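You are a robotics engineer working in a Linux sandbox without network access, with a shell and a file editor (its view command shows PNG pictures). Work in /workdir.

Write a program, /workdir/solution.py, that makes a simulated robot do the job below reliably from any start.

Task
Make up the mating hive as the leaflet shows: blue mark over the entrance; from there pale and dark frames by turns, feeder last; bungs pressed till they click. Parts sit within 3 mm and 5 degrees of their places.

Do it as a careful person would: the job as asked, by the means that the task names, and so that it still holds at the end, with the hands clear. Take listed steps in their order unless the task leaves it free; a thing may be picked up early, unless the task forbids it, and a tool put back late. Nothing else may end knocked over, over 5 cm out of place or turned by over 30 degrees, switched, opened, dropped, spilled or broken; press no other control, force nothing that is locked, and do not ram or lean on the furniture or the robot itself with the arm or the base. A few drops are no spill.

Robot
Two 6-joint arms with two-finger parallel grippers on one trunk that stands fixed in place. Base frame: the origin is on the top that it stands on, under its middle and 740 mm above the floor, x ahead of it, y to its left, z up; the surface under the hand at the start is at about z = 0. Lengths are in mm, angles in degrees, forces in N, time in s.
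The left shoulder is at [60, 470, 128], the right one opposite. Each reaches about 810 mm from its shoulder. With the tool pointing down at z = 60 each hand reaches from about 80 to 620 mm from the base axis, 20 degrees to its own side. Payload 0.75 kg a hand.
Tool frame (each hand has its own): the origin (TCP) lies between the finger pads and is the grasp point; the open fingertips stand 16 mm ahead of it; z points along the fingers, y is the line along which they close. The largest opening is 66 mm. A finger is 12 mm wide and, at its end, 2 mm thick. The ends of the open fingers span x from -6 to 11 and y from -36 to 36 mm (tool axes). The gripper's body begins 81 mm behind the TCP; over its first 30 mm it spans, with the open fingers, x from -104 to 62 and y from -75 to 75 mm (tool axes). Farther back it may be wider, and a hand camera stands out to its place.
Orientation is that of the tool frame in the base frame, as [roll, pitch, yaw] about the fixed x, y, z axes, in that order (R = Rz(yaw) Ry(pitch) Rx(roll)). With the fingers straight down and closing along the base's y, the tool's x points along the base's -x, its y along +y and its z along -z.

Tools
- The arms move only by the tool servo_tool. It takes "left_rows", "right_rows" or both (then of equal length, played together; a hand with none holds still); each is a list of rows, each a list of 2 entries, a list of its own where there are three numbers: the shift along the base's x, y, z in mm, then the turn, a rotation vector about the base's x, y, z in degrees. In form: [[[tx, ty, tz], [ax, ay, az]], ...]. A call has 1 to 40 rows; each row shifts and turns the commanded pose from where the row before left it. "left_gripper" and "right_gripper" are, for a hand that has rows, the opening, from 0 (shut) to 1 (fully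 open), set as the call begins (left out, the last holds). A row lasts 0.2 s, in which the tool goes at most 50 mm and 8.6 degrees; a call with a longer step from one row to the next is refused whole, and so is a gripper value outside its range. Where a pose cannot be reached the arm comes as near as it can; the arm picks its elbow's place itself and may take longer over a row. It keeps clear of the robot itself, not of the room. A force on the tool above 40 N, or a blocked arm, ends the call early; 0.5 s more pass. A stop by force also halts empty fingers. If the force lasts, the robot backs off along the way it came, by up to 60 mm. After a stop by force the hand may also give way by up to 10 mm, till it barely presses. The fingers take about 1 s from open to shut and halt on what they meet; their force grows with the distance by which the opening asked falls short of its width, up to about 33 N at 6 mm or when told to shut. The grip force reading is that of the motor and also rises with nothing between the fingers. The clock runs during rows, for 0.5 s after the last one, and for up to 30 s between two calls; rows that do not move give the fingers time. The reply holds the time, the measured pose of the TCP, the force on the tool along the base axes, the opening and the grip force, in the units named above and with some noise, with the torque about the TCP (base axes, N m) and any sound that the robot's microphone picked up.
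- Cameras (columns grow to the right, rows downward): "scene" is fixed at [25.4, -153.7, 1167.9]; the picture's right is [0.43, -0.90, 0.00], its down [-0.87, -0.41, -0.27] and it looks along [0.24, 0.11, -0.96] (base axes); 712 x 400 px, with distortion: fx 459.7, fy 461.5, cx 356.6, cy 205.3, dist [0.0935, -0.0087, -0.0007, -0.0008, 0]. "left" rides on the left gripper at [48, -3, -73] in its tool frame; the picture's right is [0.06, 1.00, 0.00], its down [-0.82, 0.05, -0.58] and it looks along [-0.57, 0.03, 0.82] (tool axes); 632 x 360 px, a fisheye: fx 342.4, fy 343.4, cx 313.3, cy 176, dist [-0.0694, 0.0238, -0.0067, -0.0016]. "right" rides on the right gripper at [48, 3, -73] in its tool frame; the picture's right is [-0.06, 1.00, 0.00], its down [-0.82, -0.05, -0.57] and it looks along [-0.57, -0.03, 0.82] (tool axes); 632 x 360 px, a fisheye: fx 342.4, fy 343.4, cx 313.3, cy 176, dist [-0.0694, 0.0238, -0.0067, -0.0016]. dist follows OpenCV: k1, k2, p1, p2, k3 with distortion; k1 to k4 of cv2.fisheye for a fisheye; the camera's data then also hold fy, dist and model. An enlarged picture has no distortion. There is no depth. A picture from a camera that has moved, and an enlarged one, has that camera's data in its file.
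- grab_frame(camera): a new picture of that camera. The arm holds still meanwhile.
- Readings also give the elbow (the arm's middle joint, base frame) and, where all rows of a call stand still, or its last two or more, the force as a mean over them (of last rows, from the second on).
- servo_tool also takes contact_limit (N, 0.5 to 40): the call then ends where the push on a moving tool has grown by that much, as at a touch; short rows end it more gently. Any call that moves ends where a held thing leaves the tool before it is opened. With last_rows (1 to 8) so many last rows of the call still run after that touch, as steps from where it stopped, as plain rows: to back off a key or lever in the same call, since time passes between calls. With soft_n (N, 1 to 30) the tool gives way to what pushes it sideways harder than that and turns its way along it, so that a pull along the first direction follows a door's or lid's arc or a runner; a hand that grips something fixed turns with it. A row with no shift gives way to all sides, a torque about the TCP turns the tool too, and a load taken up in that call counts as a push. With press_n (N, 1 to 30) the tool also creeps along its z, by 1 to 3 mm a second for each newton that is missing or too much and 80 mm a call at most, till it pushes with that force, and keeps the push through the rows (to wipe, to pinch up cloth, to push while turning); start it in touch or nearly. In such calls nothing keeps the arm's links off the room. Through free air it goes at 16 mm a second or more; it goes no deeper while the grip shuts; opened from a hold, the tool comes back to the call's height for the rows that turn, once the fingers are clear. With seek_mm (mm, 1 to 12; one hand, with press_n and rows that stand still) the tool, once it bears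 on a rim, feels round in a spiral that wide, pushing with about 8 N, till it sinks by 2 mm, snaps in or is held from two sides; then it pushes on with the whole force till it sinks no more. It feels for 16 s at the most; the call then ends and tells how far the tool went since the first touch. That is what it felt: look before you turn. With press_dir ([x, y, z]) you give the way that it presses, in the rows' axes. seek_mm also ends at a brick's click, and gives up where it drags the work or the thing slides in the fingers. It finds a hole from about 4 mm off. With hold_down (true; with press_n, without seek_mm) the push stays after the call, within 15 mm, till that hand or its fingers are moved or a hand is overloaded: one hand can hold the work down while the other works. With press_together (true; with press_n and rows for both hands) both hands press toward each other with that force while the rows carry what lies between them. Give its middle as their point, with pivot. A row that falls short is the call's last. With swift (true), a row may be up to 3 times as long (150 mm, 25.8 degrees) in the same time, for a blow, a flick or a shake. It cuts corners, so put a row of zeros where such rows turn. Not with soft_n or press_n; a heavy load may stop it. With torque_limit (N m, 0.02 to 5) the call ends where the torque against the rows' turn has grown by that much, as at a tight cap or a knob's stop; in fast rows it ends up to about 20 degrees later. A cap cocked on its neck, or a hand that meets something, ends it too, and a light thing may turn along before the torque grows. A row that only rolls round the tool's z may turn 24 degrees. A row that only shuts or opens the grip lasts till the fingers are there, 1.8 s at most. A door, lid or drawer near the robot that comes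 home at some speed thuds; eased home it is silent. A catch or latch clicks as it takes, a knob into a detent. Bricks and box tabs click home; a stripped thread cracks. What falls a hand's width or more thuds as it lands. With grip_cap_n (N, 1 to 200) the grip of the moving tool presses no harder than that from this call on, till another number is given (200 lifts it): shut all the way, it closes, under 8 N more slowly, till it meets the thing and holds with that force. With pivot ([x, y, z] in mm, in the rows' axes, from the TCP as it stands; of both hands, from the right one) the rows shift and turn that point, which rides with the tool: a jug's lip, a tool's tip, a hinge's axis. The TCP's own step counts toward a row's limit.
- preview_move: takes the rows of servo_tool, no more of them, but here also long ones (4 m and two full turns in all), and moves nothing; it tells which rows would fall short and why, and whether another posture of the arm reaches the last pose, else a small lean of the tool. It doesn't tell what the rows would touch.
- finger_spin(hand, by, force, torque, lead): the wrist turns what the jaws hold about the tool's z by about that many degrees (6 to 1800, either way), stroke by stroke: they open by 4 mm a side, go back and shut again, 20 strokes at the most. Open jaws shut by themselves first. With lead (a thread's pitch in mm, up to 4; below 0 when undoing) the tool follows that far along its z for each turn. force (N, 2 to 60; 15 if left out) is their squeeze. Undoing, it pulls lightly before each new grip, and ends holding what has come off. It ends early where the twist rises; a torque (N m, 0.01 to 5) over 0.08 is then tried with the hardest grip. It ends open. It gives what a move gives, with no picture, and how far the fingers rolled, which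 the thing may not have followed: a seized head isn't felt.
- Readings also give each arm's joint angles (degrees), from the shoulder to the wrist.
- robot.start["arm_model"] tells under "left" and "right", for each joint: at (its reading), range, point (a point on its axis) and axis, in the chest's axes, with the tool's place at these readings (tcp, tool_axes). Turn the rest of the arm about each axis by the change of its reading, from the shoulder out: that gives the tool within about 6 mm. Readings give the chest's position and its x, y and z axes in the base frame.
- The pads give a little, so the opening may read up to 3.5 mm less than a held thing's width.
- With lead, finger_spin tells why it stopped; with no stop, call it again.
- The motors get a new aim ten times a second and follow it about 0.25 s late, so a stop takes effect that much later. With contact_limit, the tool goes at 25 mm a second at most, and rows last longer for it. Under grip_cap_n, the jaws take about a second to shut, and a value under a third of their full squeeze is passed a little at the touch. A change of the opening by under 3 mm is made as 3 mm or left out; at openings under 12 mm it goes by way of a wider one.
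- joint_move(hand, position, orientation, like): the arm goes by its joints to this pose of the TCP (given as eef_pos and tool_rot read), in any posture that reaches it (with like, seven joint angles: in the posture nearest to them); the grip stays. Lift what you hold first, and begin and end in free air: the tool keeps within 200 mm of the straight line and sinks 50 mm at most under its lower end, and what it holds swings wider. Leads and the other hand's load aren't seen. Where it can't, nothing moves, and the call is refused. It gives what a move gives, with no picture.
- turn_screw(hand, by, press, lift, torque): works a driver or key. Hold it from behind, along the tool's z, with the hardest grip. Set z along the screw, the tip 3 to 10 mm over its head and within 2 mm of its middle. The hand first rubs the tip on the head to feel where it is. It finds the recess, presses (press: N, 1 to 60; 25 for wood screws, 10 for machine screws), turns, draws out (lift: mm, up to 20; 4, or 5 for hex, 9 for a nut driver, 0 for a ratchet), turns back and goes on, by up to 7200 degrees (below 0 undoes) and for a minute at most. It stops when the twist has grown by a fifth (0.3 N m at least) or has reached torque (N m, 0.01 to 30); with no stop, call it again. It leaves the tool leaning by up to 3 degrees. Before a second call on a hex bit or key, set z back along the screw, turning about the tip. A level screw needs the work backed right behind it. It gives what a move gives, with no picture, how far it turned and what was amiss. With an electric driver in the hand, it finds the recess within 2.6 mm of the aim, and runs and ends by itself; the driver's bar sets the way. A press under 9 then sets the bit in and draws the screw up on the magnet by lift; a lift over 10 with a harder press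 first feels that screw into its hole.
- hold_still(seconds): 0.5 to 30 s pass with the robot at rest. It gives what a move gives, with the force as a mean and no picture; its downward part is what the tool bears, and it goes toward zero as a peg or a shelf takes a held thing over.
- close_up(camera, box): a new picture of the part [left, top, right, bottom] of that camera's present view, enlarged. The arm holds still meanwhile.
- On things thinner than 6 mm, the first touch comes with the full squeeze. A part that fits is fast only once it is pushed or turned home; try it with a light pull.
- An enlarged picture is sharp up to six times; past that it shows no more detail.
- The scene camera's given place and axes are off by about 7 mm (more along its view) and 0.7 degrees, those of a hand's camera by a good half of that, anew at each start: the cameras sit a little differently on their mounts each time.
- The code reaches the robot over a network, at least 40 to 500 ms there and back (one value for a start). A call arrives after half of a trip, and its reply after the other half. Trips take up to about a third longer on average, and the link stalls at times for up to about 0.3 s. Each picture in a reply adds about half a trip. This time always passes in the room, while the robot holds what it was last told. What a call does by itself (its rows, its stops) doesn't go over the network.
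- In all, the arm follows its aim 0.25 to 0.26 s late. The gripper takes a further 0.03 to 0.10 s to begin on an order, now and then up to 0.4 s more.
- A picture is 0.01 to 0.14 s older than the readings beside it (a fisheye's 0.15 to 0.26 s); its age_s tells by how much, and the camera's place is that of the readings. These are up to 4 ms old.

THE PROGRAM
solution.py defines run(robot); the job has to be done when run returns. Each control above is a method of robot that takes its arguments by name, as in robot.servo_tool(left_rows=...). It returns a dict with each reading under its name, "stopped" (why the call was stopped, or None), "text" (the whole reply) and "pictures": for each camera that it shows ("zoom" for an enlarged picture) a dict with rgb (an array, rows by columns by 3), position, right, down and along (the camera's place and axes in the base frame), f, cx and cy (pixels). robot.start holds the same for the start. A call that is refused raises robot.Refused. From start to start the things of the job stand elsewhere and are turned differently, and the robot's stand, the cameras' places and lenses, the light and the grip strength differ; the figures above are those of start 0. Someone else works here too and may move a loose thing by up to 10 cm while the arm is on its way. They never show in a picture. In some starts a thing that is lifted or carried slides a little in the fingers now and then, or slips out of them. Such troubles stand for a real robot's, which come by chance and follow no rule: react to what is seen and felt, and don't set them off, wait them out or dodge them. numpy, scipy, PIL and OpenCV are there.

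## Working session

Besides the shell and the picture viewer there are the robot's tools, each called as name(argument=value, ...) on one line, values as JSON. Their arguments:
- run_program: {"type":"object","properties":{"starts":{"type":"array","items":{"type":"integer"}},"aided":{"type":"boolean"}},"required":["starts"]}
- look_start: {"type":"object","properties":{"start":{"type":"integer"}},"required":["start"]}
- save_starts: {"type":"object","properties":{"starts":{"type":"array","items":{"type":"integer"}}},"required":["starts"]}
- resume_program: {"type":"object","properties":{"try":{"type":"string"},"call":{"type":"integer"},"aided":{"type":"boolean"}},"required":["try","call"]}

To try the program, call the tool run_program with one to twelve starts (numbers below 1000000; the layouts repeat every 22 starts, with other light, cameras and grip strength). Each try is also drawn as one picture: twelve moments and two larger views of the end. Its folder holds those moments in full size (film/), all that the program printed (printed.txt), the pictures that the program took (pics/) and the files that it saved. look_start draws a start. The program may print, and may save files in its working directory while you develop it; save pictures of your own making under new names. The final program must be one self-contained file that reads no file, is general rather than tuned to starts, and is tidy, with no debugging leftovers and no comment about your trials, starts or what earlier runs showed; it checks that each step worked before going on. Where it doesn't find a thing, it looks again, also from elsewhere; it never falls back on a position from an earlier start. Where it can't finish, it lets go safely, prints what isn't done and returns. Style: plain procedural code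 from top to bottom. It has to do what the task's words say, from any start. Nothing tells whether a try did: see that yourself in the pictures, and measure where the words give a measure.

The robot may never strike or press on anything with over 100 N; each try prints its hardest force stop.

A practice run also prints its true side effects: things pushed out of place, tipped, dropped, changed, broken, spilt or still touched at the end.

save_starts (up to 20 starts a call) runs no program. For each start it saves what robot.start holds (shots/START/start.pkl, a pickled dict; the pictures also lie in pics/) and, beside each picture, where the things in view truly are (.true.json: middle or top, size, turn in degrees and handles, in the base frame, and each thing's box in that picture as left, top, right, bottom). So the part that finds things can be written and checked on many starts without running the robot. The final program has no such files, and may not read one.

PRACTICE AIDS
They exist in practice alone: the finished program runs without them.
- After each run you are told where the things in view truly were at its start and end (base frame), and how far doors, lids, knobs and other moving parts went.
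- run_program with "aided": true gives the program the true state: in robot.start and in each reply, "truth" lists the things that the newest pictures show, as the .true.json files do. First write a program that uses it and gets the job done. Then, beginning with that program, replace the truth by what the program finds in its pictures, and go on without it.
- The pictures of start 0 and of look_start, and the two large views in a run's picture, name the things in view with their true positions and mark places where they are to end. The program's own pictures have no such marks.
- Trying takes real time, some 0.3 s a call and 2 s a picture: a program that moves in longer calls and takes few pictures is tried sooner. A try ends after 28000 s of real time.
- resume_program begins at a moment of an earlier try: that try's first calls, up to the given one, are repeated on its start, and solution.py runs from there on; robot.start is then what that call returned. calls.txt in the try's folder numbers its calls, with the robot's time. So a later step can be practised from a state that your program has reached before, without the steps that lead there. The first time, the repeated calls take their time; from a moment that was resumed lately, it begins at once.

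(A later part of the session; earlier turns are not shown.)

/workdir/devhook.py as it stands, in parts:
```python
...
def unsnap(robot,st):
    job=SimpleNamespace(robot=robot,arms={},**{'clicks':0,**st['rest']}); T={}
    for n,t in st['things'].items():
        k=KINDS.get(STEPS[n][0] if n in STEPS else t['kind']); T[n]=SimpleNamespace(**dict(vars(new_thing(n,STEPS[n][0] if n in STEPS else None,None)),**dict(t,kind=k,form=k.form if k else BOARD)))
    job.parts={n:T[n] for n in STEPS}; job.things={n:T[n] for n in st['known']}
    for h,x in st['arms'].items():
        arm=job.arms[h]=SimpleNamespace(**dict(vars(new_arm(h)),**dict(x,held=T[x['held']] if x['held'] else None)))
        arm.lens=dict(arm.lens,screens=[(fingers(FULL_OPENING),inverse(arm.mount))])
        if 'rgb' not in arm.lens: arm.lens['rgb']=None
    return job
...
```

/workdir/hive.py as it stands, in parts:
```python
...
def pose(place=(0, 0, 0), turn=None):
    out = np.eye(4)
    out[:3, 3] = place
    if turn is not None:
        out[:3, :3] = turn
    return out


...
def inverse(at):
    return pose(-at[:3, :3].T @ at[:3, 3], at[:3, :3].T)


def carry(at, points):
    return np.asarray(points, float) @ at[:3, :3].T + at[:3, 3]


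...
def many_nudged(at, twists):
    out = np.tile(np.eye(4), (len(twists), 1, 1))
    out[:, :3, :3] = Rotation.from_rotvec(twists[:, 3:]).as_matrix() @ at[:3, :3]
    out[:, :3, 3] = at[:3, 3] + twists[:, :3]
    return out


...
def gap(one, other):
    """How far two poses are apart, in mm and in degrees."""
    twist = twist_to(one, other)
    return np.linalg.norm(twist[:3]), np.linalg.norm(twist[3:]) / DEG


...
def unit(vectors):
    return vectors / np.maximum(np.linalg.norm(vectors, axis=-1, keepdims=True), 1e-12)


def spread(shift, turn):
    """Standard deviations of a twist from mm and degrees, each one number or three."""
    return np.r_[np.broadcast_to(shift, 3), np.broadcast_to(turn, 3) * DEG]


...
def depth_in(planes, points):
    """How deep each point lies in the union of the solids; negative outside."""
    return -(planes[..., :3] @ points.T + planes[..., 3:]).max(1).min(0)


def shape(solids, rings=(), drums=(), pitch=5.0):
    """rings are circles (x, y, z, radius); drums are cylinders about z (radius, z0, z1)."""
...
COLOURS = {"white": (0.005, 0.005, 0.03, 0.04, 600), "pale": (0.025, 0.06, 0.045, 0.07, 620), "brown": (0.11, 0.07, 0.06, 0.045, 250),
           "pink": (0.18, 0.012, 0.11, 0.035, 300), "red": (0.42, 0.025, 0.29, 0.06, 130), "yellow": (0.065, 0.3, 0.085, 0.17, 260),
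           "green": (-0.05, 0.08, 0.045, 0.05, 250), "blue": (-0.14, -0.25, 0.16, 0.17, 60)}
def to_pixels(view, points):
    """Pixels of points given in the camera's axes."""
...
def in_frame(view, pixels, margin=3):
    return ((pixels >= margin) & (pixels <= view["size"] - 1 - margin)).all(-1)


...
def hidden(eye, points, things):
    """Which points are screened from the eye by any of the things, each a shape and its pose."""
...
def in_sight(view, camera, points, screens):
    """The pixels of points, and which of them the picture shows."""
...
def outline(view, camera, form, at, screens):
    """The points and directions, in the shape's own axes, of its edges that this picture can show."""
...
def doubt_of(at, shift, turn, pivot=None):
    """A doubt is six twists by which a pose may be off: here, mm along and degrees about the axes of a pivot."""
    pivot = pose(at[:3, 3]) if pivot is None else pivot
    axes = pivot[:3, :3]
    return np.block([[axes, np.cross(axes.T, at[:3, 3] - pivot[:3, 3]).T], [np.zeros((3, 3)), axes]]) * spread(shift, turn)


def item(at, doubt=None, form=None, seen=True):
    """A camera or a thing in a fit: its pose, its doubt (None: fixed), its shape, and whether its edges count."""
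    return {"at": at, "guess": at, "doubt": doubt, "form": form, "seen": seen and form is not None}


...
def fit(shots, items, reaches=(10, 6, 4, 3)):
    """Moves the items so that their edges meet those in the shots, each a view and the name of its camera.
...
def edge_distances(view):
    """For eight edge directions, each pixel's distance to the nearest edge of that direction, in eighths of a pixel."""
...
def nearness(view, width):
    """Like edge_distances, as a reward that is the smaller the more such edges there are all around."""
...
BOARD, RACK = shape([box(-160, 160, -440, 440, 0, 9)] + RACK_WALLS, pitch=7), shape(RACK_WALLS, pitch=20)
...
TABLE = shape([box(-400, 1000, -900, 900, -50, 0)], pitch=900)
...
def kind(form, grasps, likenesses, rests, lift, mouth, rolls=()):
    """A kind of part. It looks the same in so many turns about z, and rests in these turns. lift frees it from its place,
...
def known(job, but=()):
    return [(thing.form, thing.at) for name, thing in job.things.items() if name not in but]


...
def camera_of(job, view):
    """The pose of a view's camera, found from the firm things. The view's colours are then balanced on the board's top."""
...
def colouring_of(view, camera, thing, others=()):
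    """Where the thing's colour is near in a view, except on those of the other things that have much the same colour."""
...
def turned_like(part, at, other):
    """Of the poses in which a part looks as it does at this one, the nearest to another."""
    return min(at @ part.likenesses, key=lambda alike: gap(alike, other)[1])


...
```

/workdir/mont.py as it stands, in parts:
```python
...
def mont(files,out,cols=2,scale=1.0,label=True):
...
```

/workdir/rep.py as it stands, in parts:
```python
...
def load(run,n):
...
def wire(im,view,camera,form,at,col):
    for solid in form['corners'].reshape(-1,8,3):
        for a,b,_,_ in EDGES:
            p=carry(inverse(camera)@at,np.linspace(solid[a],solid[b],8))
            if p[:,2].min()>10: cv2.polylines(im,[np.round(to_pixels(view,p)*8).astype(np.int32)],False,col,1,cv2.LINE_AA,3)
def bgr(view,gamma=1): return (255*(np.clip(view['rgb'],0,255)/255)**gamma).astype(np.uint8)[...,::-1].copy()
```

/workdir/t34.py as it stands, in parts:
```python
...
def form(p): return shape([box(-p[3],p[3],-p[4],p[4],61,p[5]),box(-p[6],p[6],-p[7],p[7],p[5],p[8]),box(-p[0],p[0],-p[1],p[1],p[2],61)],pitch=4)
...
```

View /workdir/runs/037_start47/film.png

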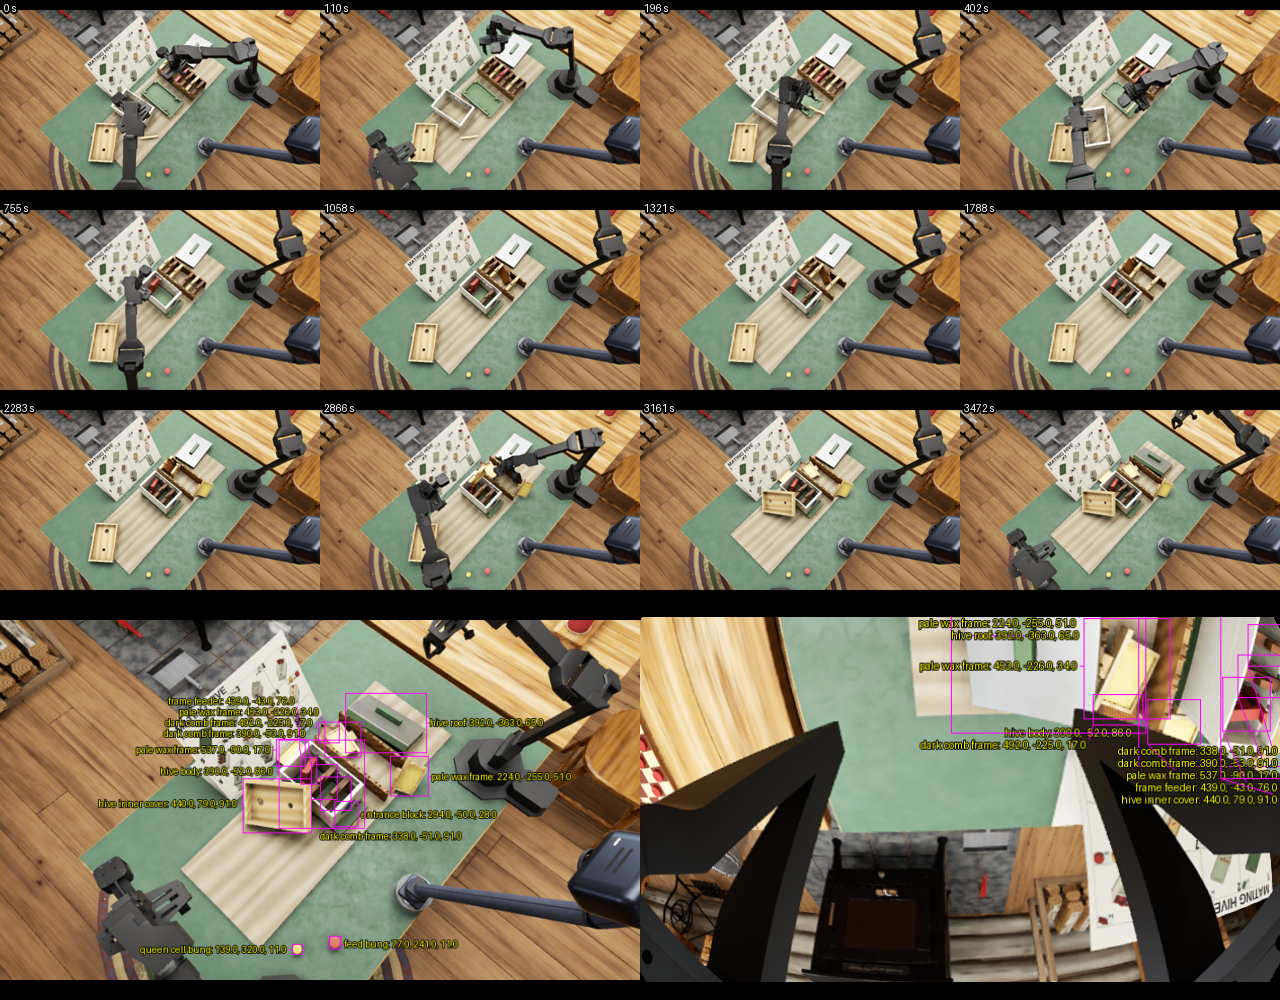

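```bash
cd /workdir; cat rep.py; cat mont.py; ls runs/037_start47/pics | head -5; ls runs/037_start47/pics | wc -l; du -sh runs/037_*; df -h /workdir | tail -1; grep TRUTH runs/037_start47/log.txt | cut -c1-700
```

```text
# offline replay of saved states (practice only)
import pickle,dev,json,glob,builtins
import hive
from hive import *
exec(open('/workdir/devhook.py').read(),vars(hive)); from hive import snap,unsnap,overlay
def picture(d,call):
    import os
    calls=[int(l.split()[0]) for l in open(d+'/calls.txt') if 'grab_frame' in l or 'close_up' in l]
    files=sorted((f for f in glob.glob(d+'/pics/*.png') if not os.path.basename(f).startswith('000_')),key=lambda f:int(os.path.basename(f).split('_')[0]))
    return files[calls.index(call)-len(calls)] if len(files)<len(calls) else files[calls.index(call)]
def load(run,n):
    d=glob.glob(f'/workdir/runs/{run}*')[0]; st=pickle.load(open(f'{d}/st{n:03d}.pkl','rb'))
    class R:
        def preview_move(s,**k): return {'text':''}
    job=unsnap(R(),st); views=[]
    for v in st['views']:
        f=picture(d,v['call']) if v['arm'] else f"{d}/mosaic{v['call']}.png"
        rgb=cv2.GaussianBlur(cv2.imread(f)[...,::-1].astype(np.float32),(0,0),.7)
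        v=dict(v,rgb=rgb,gx=cv2.Scharr(rgb,cv2.CV_32F,1,0,scale=1/32),gy=cv2.Scharr(rgb,cv2.CV_32F,0,1,scale=1/32),arm=v['arm'] and job.arms[v['arm']])
        views.append(screen_arms(job,v,hand_at(v['arm'],v['joints'])@v['arm'].mount if v['arm'] else job.scene_camera))
    return job,views,({**job.parts,**job.things}.get(st.get('thing'))),st
def wire(im,view,camera,form,at,col):
    for solid in form['corners'].reshape(-1,8,3):
        for a,b,_,_ in EDGES:
            p=carry(inverse(camera)@at,np.linspace(solid[a],solid[b],8))
            if p[:,2].min()>10: cv2.polylines(im,[np.round(to_pixels(view,p)*8).astype(np.int32)],False,col,1,cv2.LINE_AA,3)
def bgr(view,gamma=1): return (255*(np.clip(view['rgb'],0,255)/255)**gamma).astype(np.uint8)[...,::-1].copy()
import sys,cv2,numpy as np
def mont(files,out,cols=2,scale=1.0,label=True):
    ims=[]
    for f in files:
        im=cv2.imread(f) if isinstance(f,str) else f
        if scale!=1: im=cv2.resize(im,None,fx=scale,fy=scale,interpolation=cv2.INTER_AREA if scale<1 else cv2.INTER_CUBIC)
        if label and isinstance(f,str): cv2.putText(im,f.split('/')[-1][:-4],(3,12),0,0.4,(0,255,255),1)
        ims.append(im)
    h=max(i.shape[0] for i in ims);w=max(i.shape[1] for i in ims)
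    ims=[np.pad(i,((0,h-i.shape[0]),(0,w-i.shape[1]),(0,0))) for i in ims]
    while len(ims)%cols: ims.append(ims[0]*0)
    cv2.imwrite(out,np.vstack([np.hstack(ims[i:i+cols]) for i in range(0,len(ims),cols)]))
if __name__=='__main__':
    mont(sys.argv[4:],sys.argv[1],int(sys.argv[2]),float(sys.argv[3]))
000_left.json
000_left.png
000_right.json
000_right.png
000_scene.json
1400
472M	runs/037_start47
579M	runs/037_start54
546M	runs/037_start63
490M	runs/037_start79
/dev/vda        252G  4.8G   77G   6% /
[   0 c0] TRUTH 16 [{'name': 'entrance block', 'centre': [272.0, 176.0, 16.0], 'size': [104.0, 12.0, 14.0], 'yaw': -130.0, 'tilt': 0, 'foot_top_z': [9.0, 24.0]}, {'name': 'hive body', 'centre': [440.0, 123.0, 59.0], 'size': [130.0, 206.0, 100.0], 'yaw': 98.0, 'tilt': 0, 'foot_top_z': [9.0, 109.0]}] ['entrance block', 'hive body', 'pale wax frame', 'dark comb frame', 'pale wax frame', 'dark comb frame', 'pale wax frame', 'dark comb frame', 'frame feeder', 'hive inner cover', 'hive roof', 'feed bung', 'queen cell bung', 'hive floor', 'hive work board', 'hive leaflet']
```

```bash
cd /workdir; cat > cases.py <<'EOF'
# practice only: the landed parts of the drop experiments
from rep import *
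KEY={'entr':'entrance','body':'hive body','feed':'frame feeder','dark':'dark comb','pale':'pale wax','inne':'inner cover','yell':'queen cell','red ':'feed bung','roof':'hive roof'}
def listing(pattern='037_*'):
    out=[]
    for d in sorted(glob.glob('/workdir/runs/'+pattern)):
        for f in sorted(glob.glob(d+'/landed*.pkl')):
            out.append((d.split('/')[-1],pickle.load(open(f,'rb'))))
    return out
def case(run,c):
    views=[]
    for n in c['ns']:
        job,v,thing,st=load(run,n); views+=v
    off=job.things['board'].at@pose(-c['board'])
    T=[]
    for x in c['truth']:
        m=carry(off,x['centre'])
        if KEY[thing.name[:4]] in x['name'] and not any(o.kind is thing.kind and o.colour==thing.colour and x['tilt']<4 and np.linalg.norm(carry(o.at,o.kind.middle)-m)<6 for o in job.things.values()) and all(np.linalg.norm(m-y['m'])>3 for y in T): T.append(dict(x,m=m))
    return job,views,thing,T
def crop(view,im,m,size=260,out=240):
    p=carry(inverse(view['camera']),m); c=to_pixels(view,p); r=size/2*view['f']/np.linalg.norm(p); s=out/2/r
    return cv2.warpAffine(im,np.array([[s,0,out/2-s*c[0]],[0,s,out/2-s*c[1]]]),(out,out),flags=cv2.INTER_CUBIC)
EOF
cat > t52.py <<'EOF'
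from cases import *
import sys,mont
L=listing(); ims=[]; 
for i in map(int,sys.argv[1:]):
    job,views,thing,T=case(*L[i]); drop=carry(thing.at,thing.kind.middle)
    print(i,L[i][0],thing.name,drop.round(),[(x['m'].round().tolist(),x['tilt'],x['yaw']) for x in T])
    m=min(T,key=lambda x:np.linalg.norm((x['m']-drop)[:2]))['m'] if T else drop*(1,1,.3)
    row=[crop(v,bgr(v,.8),m,240,256) for v in views]; cv2.putText(row[0],f'{i} {thing.name}',(3,14),0,.5,(0,255,255),1)
    ims+=row+[row[0]*0]*(5-len(row))
mont.mont(ims,'v/a.jpg',5)
EOF
timeout 300 python3 t52.py 2 4 5 6 13
```

```text
2 037_start47 feeder [431. -84. 205.] [([433.0, -35.0, 76.0], 79, -84.0)]Traceback (most recent call last):
  File "/workdir/t52.py", line 5, in <module>
    job,views,thing,T=case(*L[i]); drop=carry(thing.at,thing.kind.middle)
                      ~~~~^^^^^^^
  File "/workdir/cases.py", line 13, in case
    job,v,thing,st=load(run,n); views+=v
                   ~~~~^^^^^^^
  File "/workdir/rep.py", line 15, in load
    job=unsnap(R(),st); views=[]
  File "<string>", line 14, in unsnap
KeyError: 'feeder'
```

View /workdir/v/a.jpg

```text
The path /workdir/v/a.jpg does not exist. Please provide a valid path.
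```

```bash
cd /workdir; sed -i "s/job.parts={n:T\[n\] for n in STEPS}/job.parts={n:T[n] for n in STEPS if n in T}/" devhook.py; timeout 300 python3 t52.py 2 4 5 6 13
```

```text
2 037_start47 feeder [431. -84. 205.] [([433.0, -35.0, 76.0], 79, -84.0)]
4 037_start47 dark frame 2 [ 346. -183.  170.] [([349.0, -234.0, 57.0], 24, -25.0)]
5 037_start47 dark frame 3 [450. -99. 198.] [([451.0, -213.0, 64.0], 79, -90.0)]
6 037_start47 pale frame 1 [ 290. -174.  203.] [([413.0, -213.0, 59.0], 4, -85.0), ([214.0, -244.0, 51.0], 71, -81.0)]
13 037_start54 feeder [398. -91. 202.] [([401.0, -45.0, 76.0], 79, -90.0)]
```

View /workdir/v/a.jpg

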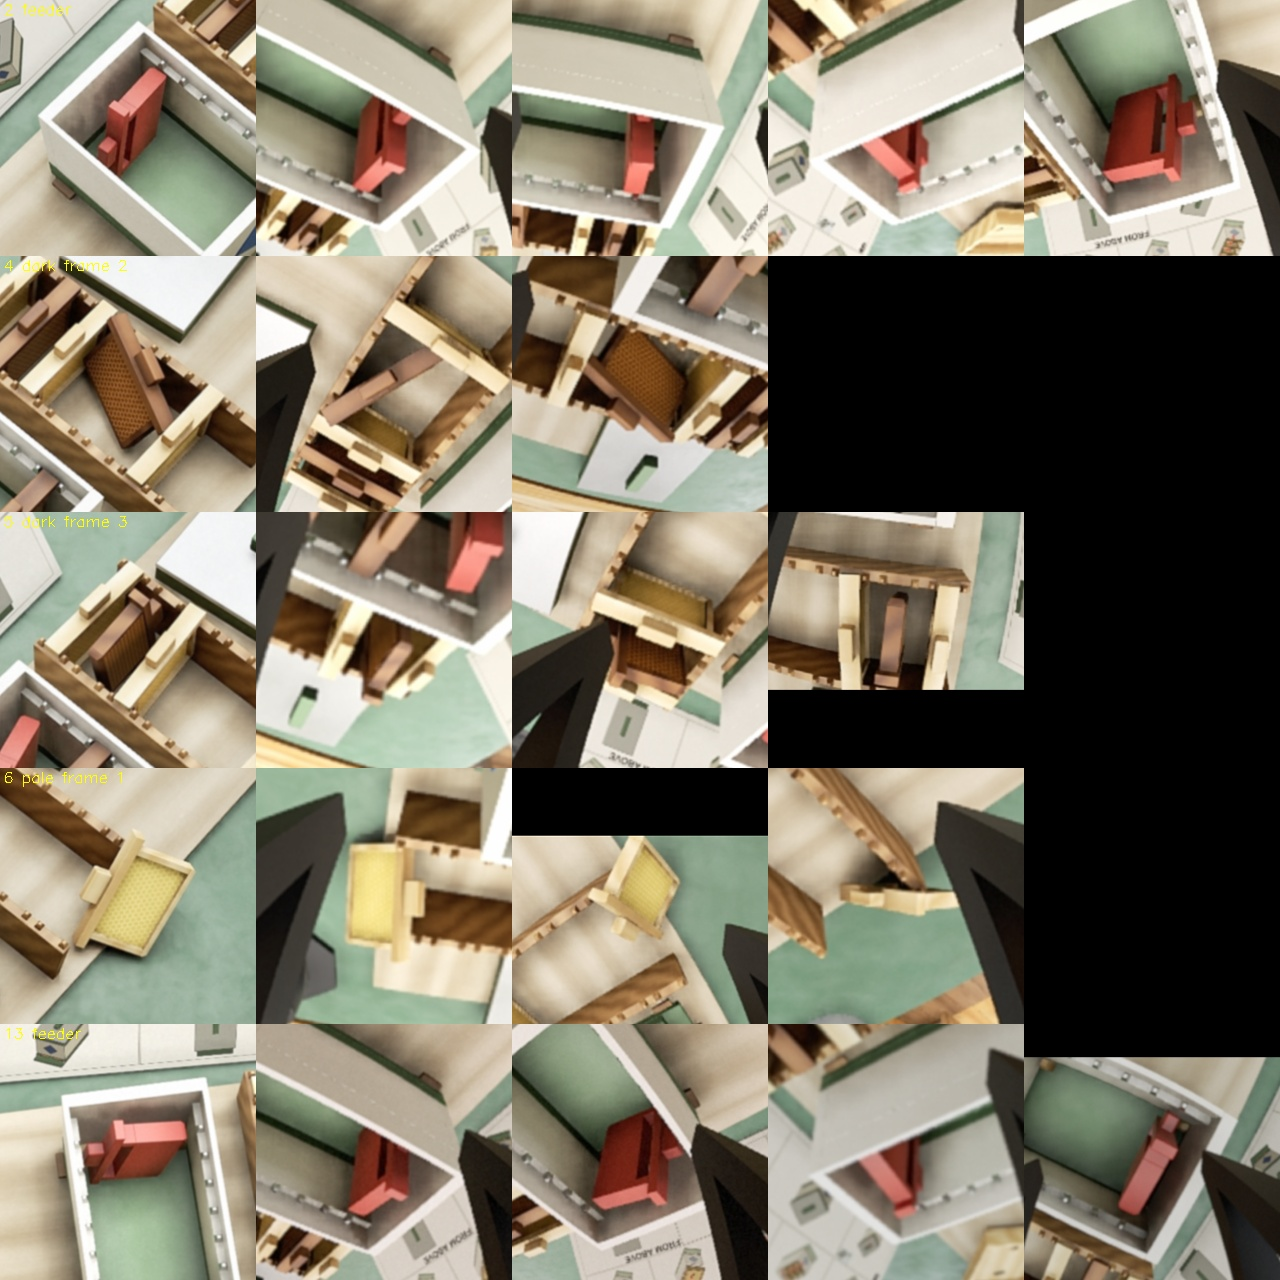

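```bash
cd /workdir; cp -r src src_ctx8; cat > proto.py <<'EOF'
from cases import *
def foreignness(job, view, thing):
    camera, owners = camera_of(job, view), np.zeros(view["size"][::-1], np.int32)
    shapes = known(job) + [(RACK, job.things["board"].at)]
    solids = [(solid, number) for number, (form, at) in enumerate(shapes, 1) for solid in carry(at, form["corners"]).reshape(-1, 8, 3)]
    for solid, number in sorted(solids, key=lambda entry: entry[0][:, 2].max()):
        pixels = to_pixels(view, carry(inverse(camera), np.linspace(solid[:, None], solid, 9).reshape(-1, 3)))
        cv2.fillConvexPoly(owners, cv2.convexHull(pixels.astype(np.int32)), number)
    red, green, blue = np.moveaxis(view["rgb"] * view["balance"] + 5, -1, 0)
    total = red + green + blue
    codes = ((owners * 100 + np.rint(50 * (red - green) / total + 50)) * 100 + np.rint(50 * (green - blue) / total + 50)) * 30 + np.rint(3 * np.log(total))
    _, which, counts = np.unique(codes, return_inverse=True, return_counts=True)
    usual = counts[which].reshape(owners.shape) / np.bincount(owners.ravel())[owners]
    redness, yellowness, red_leeway, yellow_leeway, bright = COLOURS[thing.colour]
    off = (((red - green) / total - redness) / red_leeway) ** 2 + (((green - blue) / total - yellowness) / yellow_leeway) ** 2
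    like = np.minimum(total / bright, 1) / (1 + (off/4) ** 2)
    return cv2.blur(np.clip(np.log(0.04 * like / usual), -2, 1).astype(np.float32), (3, 3))
EOF
cat > t53.py <<'EOF'
from proto import *
import sys,mont
L=listing(); ims=[]; 
for i in map(int,sys.argv[1:]):
    job,views,thing,T=case(*L[i]); drop=carry(thing.at,thing.kind.middle)
    print(i,L[i][0],thing.name,drop.round(),[(x['m'].round().tolist(),x['tilt'],x['yaw']) for x in T])
    m=min(T,key=lambda x:np.linalg.norm((x['m']-drop)[:2]))['m'] if T else drop*(1,1,.3)
    row=[]
    for v in views[:1]+views[-2:]:
        e=foreignness(job,v,thing); im=np.dstack([np.clip(-e/2,0,1),np.zeros_like(e)+np.clip(e,0,1),np.clip(e,0,1)])*255
        row+=[crop(v,bgr(v,.8),m,300,210),crop(v,im.astype(np.uint8),m,300,210)]
    cv2.putText(row[0],f'{i} {thing.name}',(3,14),0,.5,(0,255,255),1)
    ims+=row
mont.mont(ims,'v/a.jpg',6)
EOF
timeout 300 python3 t53.py 4 5 6 9 10 17
```

```text
4 037_start47 dark frame 2 [ 346. -183.  170.] [([349.0, -234.0, 57.0], 24, -25.0)]
5 037_start47 dark frame 3 [450. -99. 198.] [([451.0, -213.0, 64.0], 79, -90.0)]
6 037_start47 pale frame 1 [ 290. -174.  203.] [([413.0, -213.0, 59.0], 4, -85.0), ([214.0, -244.0, 51.0], 71, -81.0)]
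9 037_start47 inner cover [430.  66. 185.] [([426.0, 93.0, 91.0], 42, -48.0)]
10 037_start47 roof [ 386. -328.  134.] [([383.0, -350.0, 65.0], 30, 95.0)]
17 037_start54 pale frame 1 [ 262. -101.  201.] [([265.0, -52.0, 76.0], 79, -95.0)]
```

View /workdir/v/a.jpg

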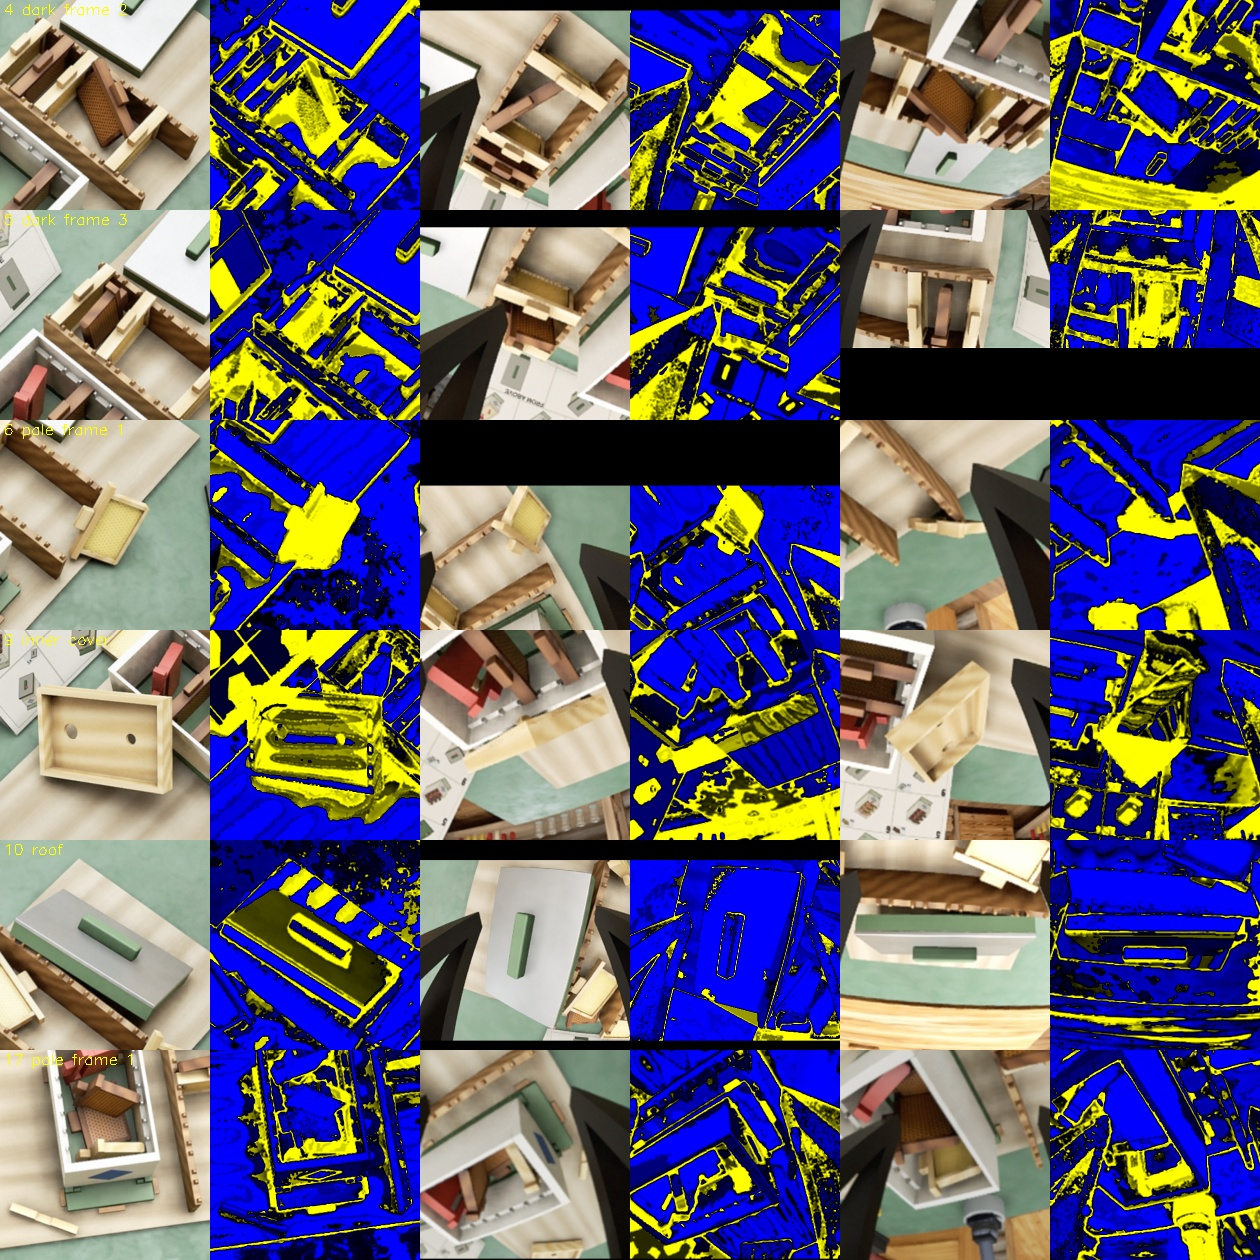

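```bash
cd /workdir; cat > proto.py <<'EOF'
from cases import *
import os,time
P=lambda k,d:float(os.environ.get(k,d))
def strange_edges(job, view, thing):
    """A view with only those edges that are near the thing's colour and belong to no known thing."""
    camera, kept = camera_of(job, view), np.uint8(colouring_of(view, view["camera"], thing) > P('COL',0.1))
    for name, other in job.things.items():
        points, ways = outline(view, camera, other.form, other.at, known(job, but=[name]))
        strokes = to_pixels(view, carry(inverse(camera) @ other.at, np.stack([points - 3 * ways, points + 3 * ways], 1)))
        cv2.polylines(kept, list(np.rint(strokes).astype(np.int32)), False, 0, 4)
    return dict({key: value for key, value in view.items() if key != "distances"}, gx=view["gx"] * kept[..., None], gy=view["gy"] * kept[..., None])

def tumbled_poses(job, views, thing, keep=12):
    random, part, cell = np.random.default_rng(int(P('SEED',0))), thing.kind, 7
    low = carry(thing.at, part.middle) * (1, 1, 0) - (245, 245, 14)
    grid = low + cell * np.moveaxis(np.mgrid[:71, :71, :40], 0, -1)
    picks = random.permutation(len(part.form["points"]))[:160]
    points, ways = part.form["points"][picks] - part.middle, part.form["ways"][picks]
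    sides = unit(random.normal(size=(300, 3)))
    facing = np.array([~hidden(part.middle + 400 * side, points + part.middle, [(part.form, np.eye(4))]) for side in sides])
    open_to = [np.array([in_sight(view, view["camera"], sheet.reshape(-1, 3), known(job))[1] for sheet in grid]).ravel() for view in views]
    solid = np.array([np.max([depth_in(form["planes"], carry(inverse(at), sheet.reshape(-1, 3))) for form, at in known(job) + [(TABLE, np.eye(4))]], 0) > 2 for sheet in grid]).ravel()
    views = [strange_edges(job, view, thing) for view in views]

    def judge(poses, width, count):
        places = points[:count] @ poses[:, :3, :3].transpose(0, 2, 1) + poses[:, None, :3, 3]
        cells = np.ravel_multi_index(np.rint((places - low) / cell).astype(int).transpose(2, 0, 1), grid.shape[:3], mode="clip")
        value = -P('SOLID',0.5) * solid[cells].mean(1)
        for view, is_open in zip(views, open_to):
            side = ((view["camera"][:3, 3] - poses[:, :3, 3])[:, None] @ poses[:, :3, :3])[:, 0] @ sides.T
            value = value + (rew(view, inverse(view["camera"]) @ poses, points[:count], ways[:count], nearness(view, width)) * facing[side.argmax(1), :count] * is_open[cells]).mean(1) / len(views)
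        return value

    N=int(P('N',60000))
    poses = many_nudged(pose(grid[35, 35, 2]), np.c_[random.normal(size=(N, 2)) * 60, random.uniform(5, 170, N), Rotation.random(N, random).as_rotvec()])
    values = np.concatenate([judge(batch, 10, 48) for batch in np.split(poses, N//3000)])
    for count, width, scale, n in ((1000, 10, 1, 48), (1000, 10, 1, 48), (500, 10, 1, 80), (400, 6, 0.7, 80), (300, 6, 0.5, 80), (200, 6, 0.4, 160), (100, 3, 0.3, 160), (100, 3, 0.2, 160), (100, 3, 0.1, 160)):
        poses = poses[np.argsort(-values)[:count]]
        trials = poses[:, None] @ many_nudged(np.eye(4), random.normal(size=(30, 6)) * spread(12, 15) * scale * np.linspace(0, 1.3, 30)[:, None])
        values = np.concatenate([judge(batch.reshape(-1, 4, 4), width, n) for batch in np.split(trials, count // 50)]).reshape(count, 30)
        poses, values = trials[np.arange(count), values.argmax(1)], values.max(1)
    chosen=[]
    for at,v in zip(poses[np.argsort(-values)],-np.sort(-values)):
        if len(chosen)<keep and all(sum(gap(at, turned_like(part, other, at))) > 15 for other,_ in chosen): chosen.append((at,v))
    return [(at @ pose(-part.middle),v) for at,v in chosen]

def rew(view, seen_from, points, ways, layers):
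    turns = seen_from[:, :3, :3].transpose(0, 2, 1).astype(np.float32)
    local = points.astype(np.float32) @ turns + seen_from[:, None, :3, 3].astype(np.float32)
    pixels = to_pixels(view, local)
    tangents = to_pixels(view, local + ways.astype(np.float32) @ turns) - pixels
    layer = np.rint(np.arctan2(tangents[..., 1], tangents[..., 0]) / np.pi * 8 + 4).astype(int) % 8
    column, row = np.clip(np.rint(pixels), 0, view["size"] - 1).astype(int).transpose(2, 0, 1)
    return layers[layer, row, column] * (in_frame(view, pixels) & (local[..., 2] > 20))

def refine(job,views,thing,guess):
    shots=[(view,n) for n,view in enumerate(views)]
    items = {**{n: item(view["camera"]) for view,n in shots}, **{name: item(other.at, None, other.form, False) for name, other in job.things.items()}}
    items[thing.name] = item(guess, doubt_of(guess, 4, 5, pose(carry(guess, thing.kind.middle))), thing.form)
    value=fit(shots, items, (8, 5, 3, 2))
    return dict(items[thing.name],value=value)
EOF
cat > t54.py <<'EOF'
from proto import *
import sys,mont
L=listing(); ims=[]; 
for i in map(int,sys.argv[2:]):
    job,views,thing,T=case(*L[i]); t0=time.time()
    C=tumbled_poses(job,views,thing); t1=time.time()
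    R=[dict(refine(job,views,thing,at),v=v,k=k) for k,(at,v) in enumerate(C)]; R.sort(key=lambda r:-r['value']); b=R[0]
    def err(r):
        m=carry(r['at'],thing.kind.middle); x=min(T,key=lambda x:np.linalg.norm(x['m']-m),default=None)
        return (round(np.linalg.norm(x['m']-m)),round(np.degrees(np.arccos(r['at'][2,2]))-x['tilt'])) if x else None
    print(i,thing.name,len(views),f'{t1-t0:.0f}+{time.time()-t1:.0f}s',' | '.join(f"k{r['k']} v{r['v']:.3f} {r['value']:.0f} {r['count']}/{r['score']:.2f} {err(r)}" for r in R[:3]),flush=True)
    row=[]
    for v in views[:1]+views[-2:]:
        im=bgr(v,.8); wire(im,v,v['camera'],thing.form,b['at'],(255,0,255)); row.append(crop(v,im,carry(b['at'],thing.kind.middle),280,210))
    cv2.putText(row[0],f'{i} {thing.name}',(3,14),0,.5,(0,255,255),1); ims+=row
mont.mont(ims,sys.argv[1],6)
EOF
export OMP_NUM_THREADS=1 OPENBLAS_NUM_THREADS=1; (timeout 550 python3 t54.py v/a.jpg 0 1 2 4 5 6 7 9 10 13 > /tmp/a.txt 2>&1 &  timeout 550 python3 t54.py v/b.jpg 14 17 18 20 23 26 28 30 36 38 39 40 43 > /tmp/b.txt 2>&1; wait); cat /tmp/a.txt /tmp/b.txt
```

```text
0 entrance block 5 11+1s k0 v0.432 358 837/0.68 (1, 0) | k1 v0.430 351 818/0.68 (1, -1) | k2 v0.407 350 836/0.68 (1, 0)
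1 body 5 13+2s k0 v0.268 1069 2976/0.60 (1, 0) | k1 v0.255 1068 2976/0.60 (1, 0) | k2 v0.194 1066 2978/0.60 (1, 0)
2 feeder 5 12+0s k8 v0.185 15 752/0.23 (229, -34) | k6 v0.185 2 541/0.21 (169, -2) | k0 v0.203 -1 751/0.21 (199, -17)
4 dark frame 2 3 8+0s k0 v0.205 166 522/0.57 (2, 0) | k10 v0.176 86 548/0.38 (4, 0) | k1 v0.198 46 512/0.30 (16, 136)
5 dark frame 3 4 10+0s k0 v0.201 105 636/0.39 (2, 1) | k11 v0.146 63 605/0.31 (43, 88) | k3 v0.157 40 640/0.27 (35, 76)
6 pale frame 1 4 10+0s k0 v0.276 260 770/0.59 (1, 0) | k4 v0.210 255 786/0.59 (1, 0) | k1 v0.236 156 769/0.41 (16, 40)
7 pale frame 2 3 8+0s k0 v0.222 211 598/0.56 (0, 0) | k2 v0.195 25 552/0.26 (187, -24) | k3 v0.191 24 550/0.25 (71, 74)
9 inner cover 5 12+1s k0 v0.330 650 1770/0.59 (3, 0) | k1 v0.314 526 1755/0.52 (3, 0) | k2 v0.256 351 1767/0.41 (8, 0)
10 roof 3 8+0s k0 v0.377 319 810/0.60 (2, -1) | k6 v0.203 316 808/0.60 (2, -1) | k7 v0.189 315 808/0.60 (2, -1)
13 feeder 5 12+0s k0 v0.181 38 587/0.28 (189, -25) | k10 v0.160 12 623/0.23 (178, -38) | k1 v0.175 6 719/0.21 (119, 14)
14 dark frame 1 5 11+1s k11 v0.138 52 839/0.28 (33, -53) | k0 v0.166 47 720/0.29 (21, 58) | k1 v0.156 37 780/0.25 (79, 63)
17 pale frame 1 5 12+1s k2 v0.135 67 992/0.27 (118, 88) | k1 v0.135 53 750/0.28 (105, 54) | k3 v0.134 40 944/0.25 (87, 36)
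18 pale frame 2 5 11+1s k9 v0.150 46 902/0.27 (148, -15) | k3 v0.160 3 755/0.21 (129, 55) | k4 v0.160 -15 1010/0.19 (167, 130)
20 inner cover 5 11+1s k1 v0.185 764 1546/0.71 (2, 1) | k0 v0.188 741 1506/0.71 (2, 1) | k2 v0.183 258 1546/0.38 (9, 10)
23 roof 5 12+1s k9 v0.114 108 613/0.38 (26, 21) | k0 v0.151 79 869/0.30 (278, -103) | k2 v0.128 72 1078/0.27 (42, -140)
26 feeder 5 12+1s k1 v0.171 -8 752/0.19 (102, 43) | k4 v0.159 -12 783/0.18 (98, 43) | k11 v0.152 -14 679/0.18 (80, 73)
28 dark frame 2 5 12+1s k0 v0.212 181 648/0.56 (1, 0) | k1 v0.175 16 752/0.23 (19, -24) | k4 v0.168 7 804/0.21 (9, 68)
30 pale frame 1 5 12+1s k0 v0.241 266 768/0.59 (1, 0) | k4 v0.164 262 791/0.58 (1, 0) | k1 v0.185 137 823/0.39 (2, 0)
36 roof 3 8+0s k0 v0.379 363 760/0.69 (1, -1) | k10 v0.239 358 760/0.69 (1, -1) | k8 v0.247 358 760/0.69 (1, -1)
38 body 5 12+1s k0 v0.264 913 2826/0.53 (2, 0) | k1 v0.223 912 2826/0.53 (2, 0) | k2 v0.179 908 2827/0.54 (2, 0)
39 feeder 3 8+0s k0 v0.277 133 426/0.52 (1, 0) | k1 v0.251 132 429/0.52 (1, 0) | k3 v0.235 131 429/0.52 (1, 0)
40 dark frame 1 5 11+1s k4 v0.212 84 755/0.37 (345, 170) | k1 v0.221 72 676/0.35 (325, 168) | k8 v0.203 53 677/0.31 (375, 177)
43 pale frame 1 5 12+1s k0 v0.274 265 967/0.54 (1, -1) | k3 v0.201 114 1046/0.35 (21, 0) | k1 v0.211 104 1013/0.34 (15, -2)
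```

```bash
cd /workdir; cat > t55.py <<'EOF'
from proto import *
import sys,mont
L=listing(); ims=[]; 
for i in map(int,sys.argv[1:]):
    job,views,thing,T=case(*L[i]); drop=carry(thing.at,thing.kind.middle)
    print(i,L[i][0],thing.name,drop.round(),[(x['m'].round().tolist(),x['tilt'],x['yaw']) for x in T])
    m=min(T,key=lambda x:np.linalg.norm((x['m']-drop)[:2]))['m'] if T else drop*(1,1,.3)
    row=[]
    for v in views[:1]+views[-2:]:
        e=np.min(edge_distances(strange_edges(job,v,thing)),0)==0; c=colouring_of(v,v['camera'],thing); im=np.dstack([np.sqrt(c)*(c>.1),e,e])*255
        row+=[crop(v,bgr(v,.8),m,360,210),crop(v,im.astype(np.uint8),m,360,210)]
    cv2.putText(row[0],f'{i} {thing.name}',(3,14),0,.5,(0,255,255),1)
    ims+=row
mont.mont(ims,'v/a.jpg',6)
EOF
timeout 300 python3 t55.py 2 26 17 18 40
```

```text
2 037_start47 feeder [431. -84. 205.] [([433.0, -35.0, 76.0], 79, -84.0)]
26 037_start63 feeder [383. -78. 212.] [([497.0, -84.0, 50.0], 11, -165.0)]
17 037_start54 pale frame 1 [ 262. -101.  201.] [([265.0, -52.0, 76.0], 79, -95.0)]
18 037_start54 pale frame 2 [ 356. -155.  210.] [([224.0, -149.0, 52.0], 180, 172.0), ([261.0, -56.0, 76.0], 79, -90.0), ([464.0, -225.0, 63.0], 32, -86.0)]
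40 037_start79 dark frame 1 [ 270. -193.  174.] [([78.0, 87.0, 43.0], 0, -55.0)]
```

View /workdir/v/a.jpg

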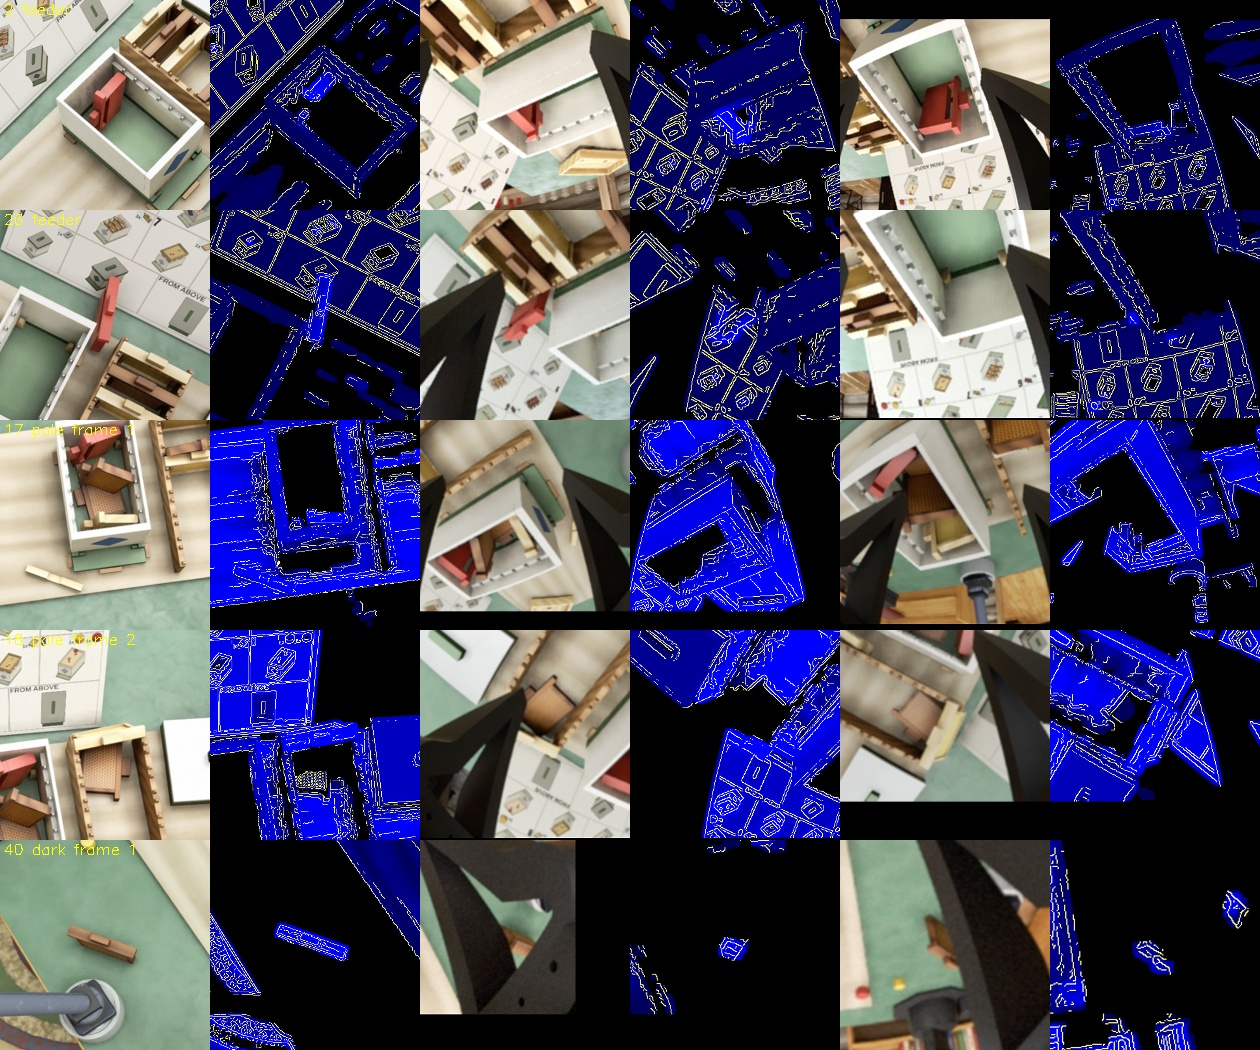

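```bash
cd /workdir; python3 - <<'EOF'
s=open('proto.py').read()
s=s.replace('''def strange_edges(job, view, thing):''','''def tint2(view, colour, shade=1):
    redness, yellowness, red_leeway, yellow_leeway, bright = COLOURS[colour]
    red, green, blue = np.moveaxis(view["rgb"] * view["balance"], -1, 0)
    total = (red + green + blue + 1) * shade
    off = (((red - green) / total - redness) / red_leeway) ** 2 + (((green - blue) / total - yellowness) / yellow_leeway) ** 2
    return (np.minimum(total / bright, 1) ** 3 / (1 + off ** 2)).astype(np.float32)
def strange_edges(job, view, thing):''')
s=s.replace('''np.uint8(colouring_of(view, view["camera"], thing) > P('COL',0.1))''','''cv2.dilate(np.uint8(cv2.blur(np.maximum(tint2(view, thing.colour), tint2(view, thing.colour, 2)), (3, 3)) > P('COL',0.4)), np.ones((9, 9), np.uint8))''')
s=s.replace('''value = -P('SOLID',0.5) * solid[cells].mean(1)''','''value = -P('SOLID',0.5) * solid[cells].mean(1) - ((poses[:, :2, 3] - grid[35, 35, 0, :2]) ** 2).sum(1) / 1e6''')
s=s.replace('''    for count, width, scale, n in (''','''    if P('AGAIN',1):
        best=np.argsort(-values); more=poses.copy(); more[:,:3,3]=poses[best[np.arange(N)%500],:3,3]+random.normal(size=(N,3))*15
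        values=np.r_[values,np.concatenate([judge(batch, 10, 48) for batch in np.split(more, N//3000)])]; poses=np.r_[poses,more]
    for count, width, scale, n in (''')
open('proto.py','w').write(s)
EOF
cat > two.sh <<'EOF'
export OMP_NUM_THREADS=1 OPENBLAS_NUM_THREADS=1
(timeout 560 python3 $1 v/a.jpg $2 > /tmp/a.txt 2>&1 &  timeout 560 python3 $1 v/b.jpg $3 > /tmp/b.txt 2>&1; wait); cat /tmp/a.txt /tmp/b.txt
EOF
bash two.sh t54.py "2 4 5 6 7 8 13 14 15 16 17 18 19" "26 27 28 29 30 31 32 39 41 42 43 44 45"
```

```text
2 feeder 5 17+0s k0 v0.260 242 662/0.58 (2, 0) | k2 v0.201 240 664/0.58 (2, 0) | k1 v0.208 239 662/0.58 (2, 0)
4 dark frame 2 3 10+0s k2 v0.185 23 617/0.24 (19, 88) | k11 v0.172 14 573/0.23 (44, 107) | k7 v0.177 13 504/0.23 (37, 108)
5 dark frame 3 4 12+1s k0 v0.189 134 600/0.44 (2, 1) | k2 v0.160 20 622/0.24 (13, 9) | k5 v0.147 19 446/0.26 (18, -16)
6 pale frame 1 4 12+0s k0 v0.266 260 770/0.59 (1, 0) | k2 v0.207 256 771/0.59 (1, 0) | k1 v0.211 157 774/0.41 (16, 40)
7 pale frame 2 3 9+0s k0 v0.291 211 599/0.56 (0, 0) | k1 v0.210 206 601/0.56 (0, 0) | k4 v0.204 57 570/0.31 (16, 18)
8 pale frame 3 5 14+1s k0 v0.278 338 984/0.55 (3, -1) | k1 v0.211 112 1013/0.32 (13, 154) | k2 v0.206 74 989/0.28 (16, 161)
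13 feeder 5 16+0s k0 v0.262 199 638/0.52 (1, 0) | k1 v0.205 191 638/0.52 (1, 0) | k5 v0.159 102 611/0.38 (15, 23)
14 dark frame 1 5 15+1s k2 v0.155 48 742/0.27 (29, 53) | k6 v0.143 45 846/0.27 (33, -53) | k8 v0.141 29 819/0.24 (48, 44)
15 dark frame 2 5 15+1s k0 v0.203 181 707/0.47 (1, 0) | k6 v0.162 176 723/0.47 (1, 0) | k2 v0.186 175 706/0.47 (1, 0)
16 dark frame 3 3 9+0s k7 v0.171 -4 372/0.19 (27, 11) | k5 v0.172 -5 417/0.19 (27, -1) | k11 v0.161 -12 541/0.18 (37, 64)
17 pale frame 1 5 14+1s k7 v0.126 21 815/0.23 (34, -13) | k3 v0.131 -23 831/0.17 (42, -14) | k1 v0.137 -23 887/0.17 (101, 83)
18 pale frame 2 5 14+1s k7 v0.141 49 821/0.27 (119, 105) | k1 v0.148 39 798/0.26 (128, 58) | k9 v0.141 1 919/0.20 (139, 107)
19 pale frame 3 3 9+0s k0 v0.242 55 643/0.29 (197, 44) | k1 v0.238 43 559/0.29 (138, 55) | k11 v0.211 42 595/0.28 (208, -13)
26 feeder 5 17+0s k0 v0.196 164 530/0.53 (1, -1) | k3 v0.161 162 529/0.53 (1, 0) | k1 v0.171 162 529/0.53 (1, -1)
27 dark frame 1 5 15+1s k0 v0.187 58 729/0.29 (9, -1) | k1 v0.179 44 528/0.30 (13, 23) | k8 v0.160 43 748/0.27 (14, -3)
28 dark frame 2 5 16+1s k0 v0.204 189 645/0.56 (1, 0) | k1 v0.199 16 701/0.23 (26, 0) | k10 v0.168 14 735/0.23 (7, 63)
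29 dark frame 3 5 15+1s k0 v0.186 22 642/0.24 (16, 53) | k8 v0.149 9 1074/0.21 (36, 11) | k6 v0.151 6 1094/0.21 (41, 11)
30 pale frame 1 5 14+1s k0 v0.231 267 768/0.59 (1, 0) | k5 v0.167 266 816/0.58 (1, 0) | k3 v0.172 86 738/0.34 (8, -10)
31 pale frame 2 5 14+1s k0 v0.211 191 983/0.43 (37, 0) | k3 v0.200 145 920/0.38 (11, 17) | k2 v0.200 110 1028/0.31 (19, 38)
32 pale frame 3 3 9+0s k0 v0.230 179 561/0.55 (1, 1) | k5 v0.184 24 609/0.25 (37, 118) | k1 v0.195 21 618/0.24 (56, 123)
39 feeder 3 11+0s k0 v0.315 134 427/0.52 (1, 0) | k3 v0.289 133 429/0.52 (1, 0) | k1 v0.298 131 428/0.52 (1, 0)
41 dark frame 2 5 15+1s k9 v0.120 31 961/0.23 (75, 32) | k4 v0.124 26 980/0.23 (69, 29) | k0 v0.139 -4 881/0.19 (72, 8)
42 dark frame 3 3 10+0s k0 v0.185 -2 614/0.20 (65, 46) | k9 v0.168 -5 653/0.20 (57, 8) | k1 v0.176 -8 671/0.19 (59, 14)
43 pale frame 1 5 14+1s k0 v0.288 265 961/0.54 (1, -2) | k3 v0.215 149 1020/0.38 (3, 6) | k10 v0.194 119 1027/0.35 (22, 1)
44 pale frame 2 3 9+0s k0 v0.322 220 647/0.55 (1, -3) | k1 v0.296 160 596/0.48 (7, 10) | k4 v0.239 155 596/0.48 (7, 9)
45 pale frame 3 4 12+0s k0 v0.284 259 800/0.55 (1, -3) | k3 v0.220 256 800/0.55 (1, -3) | k6 v0.217 253 796/0.55 (1, 0)
```

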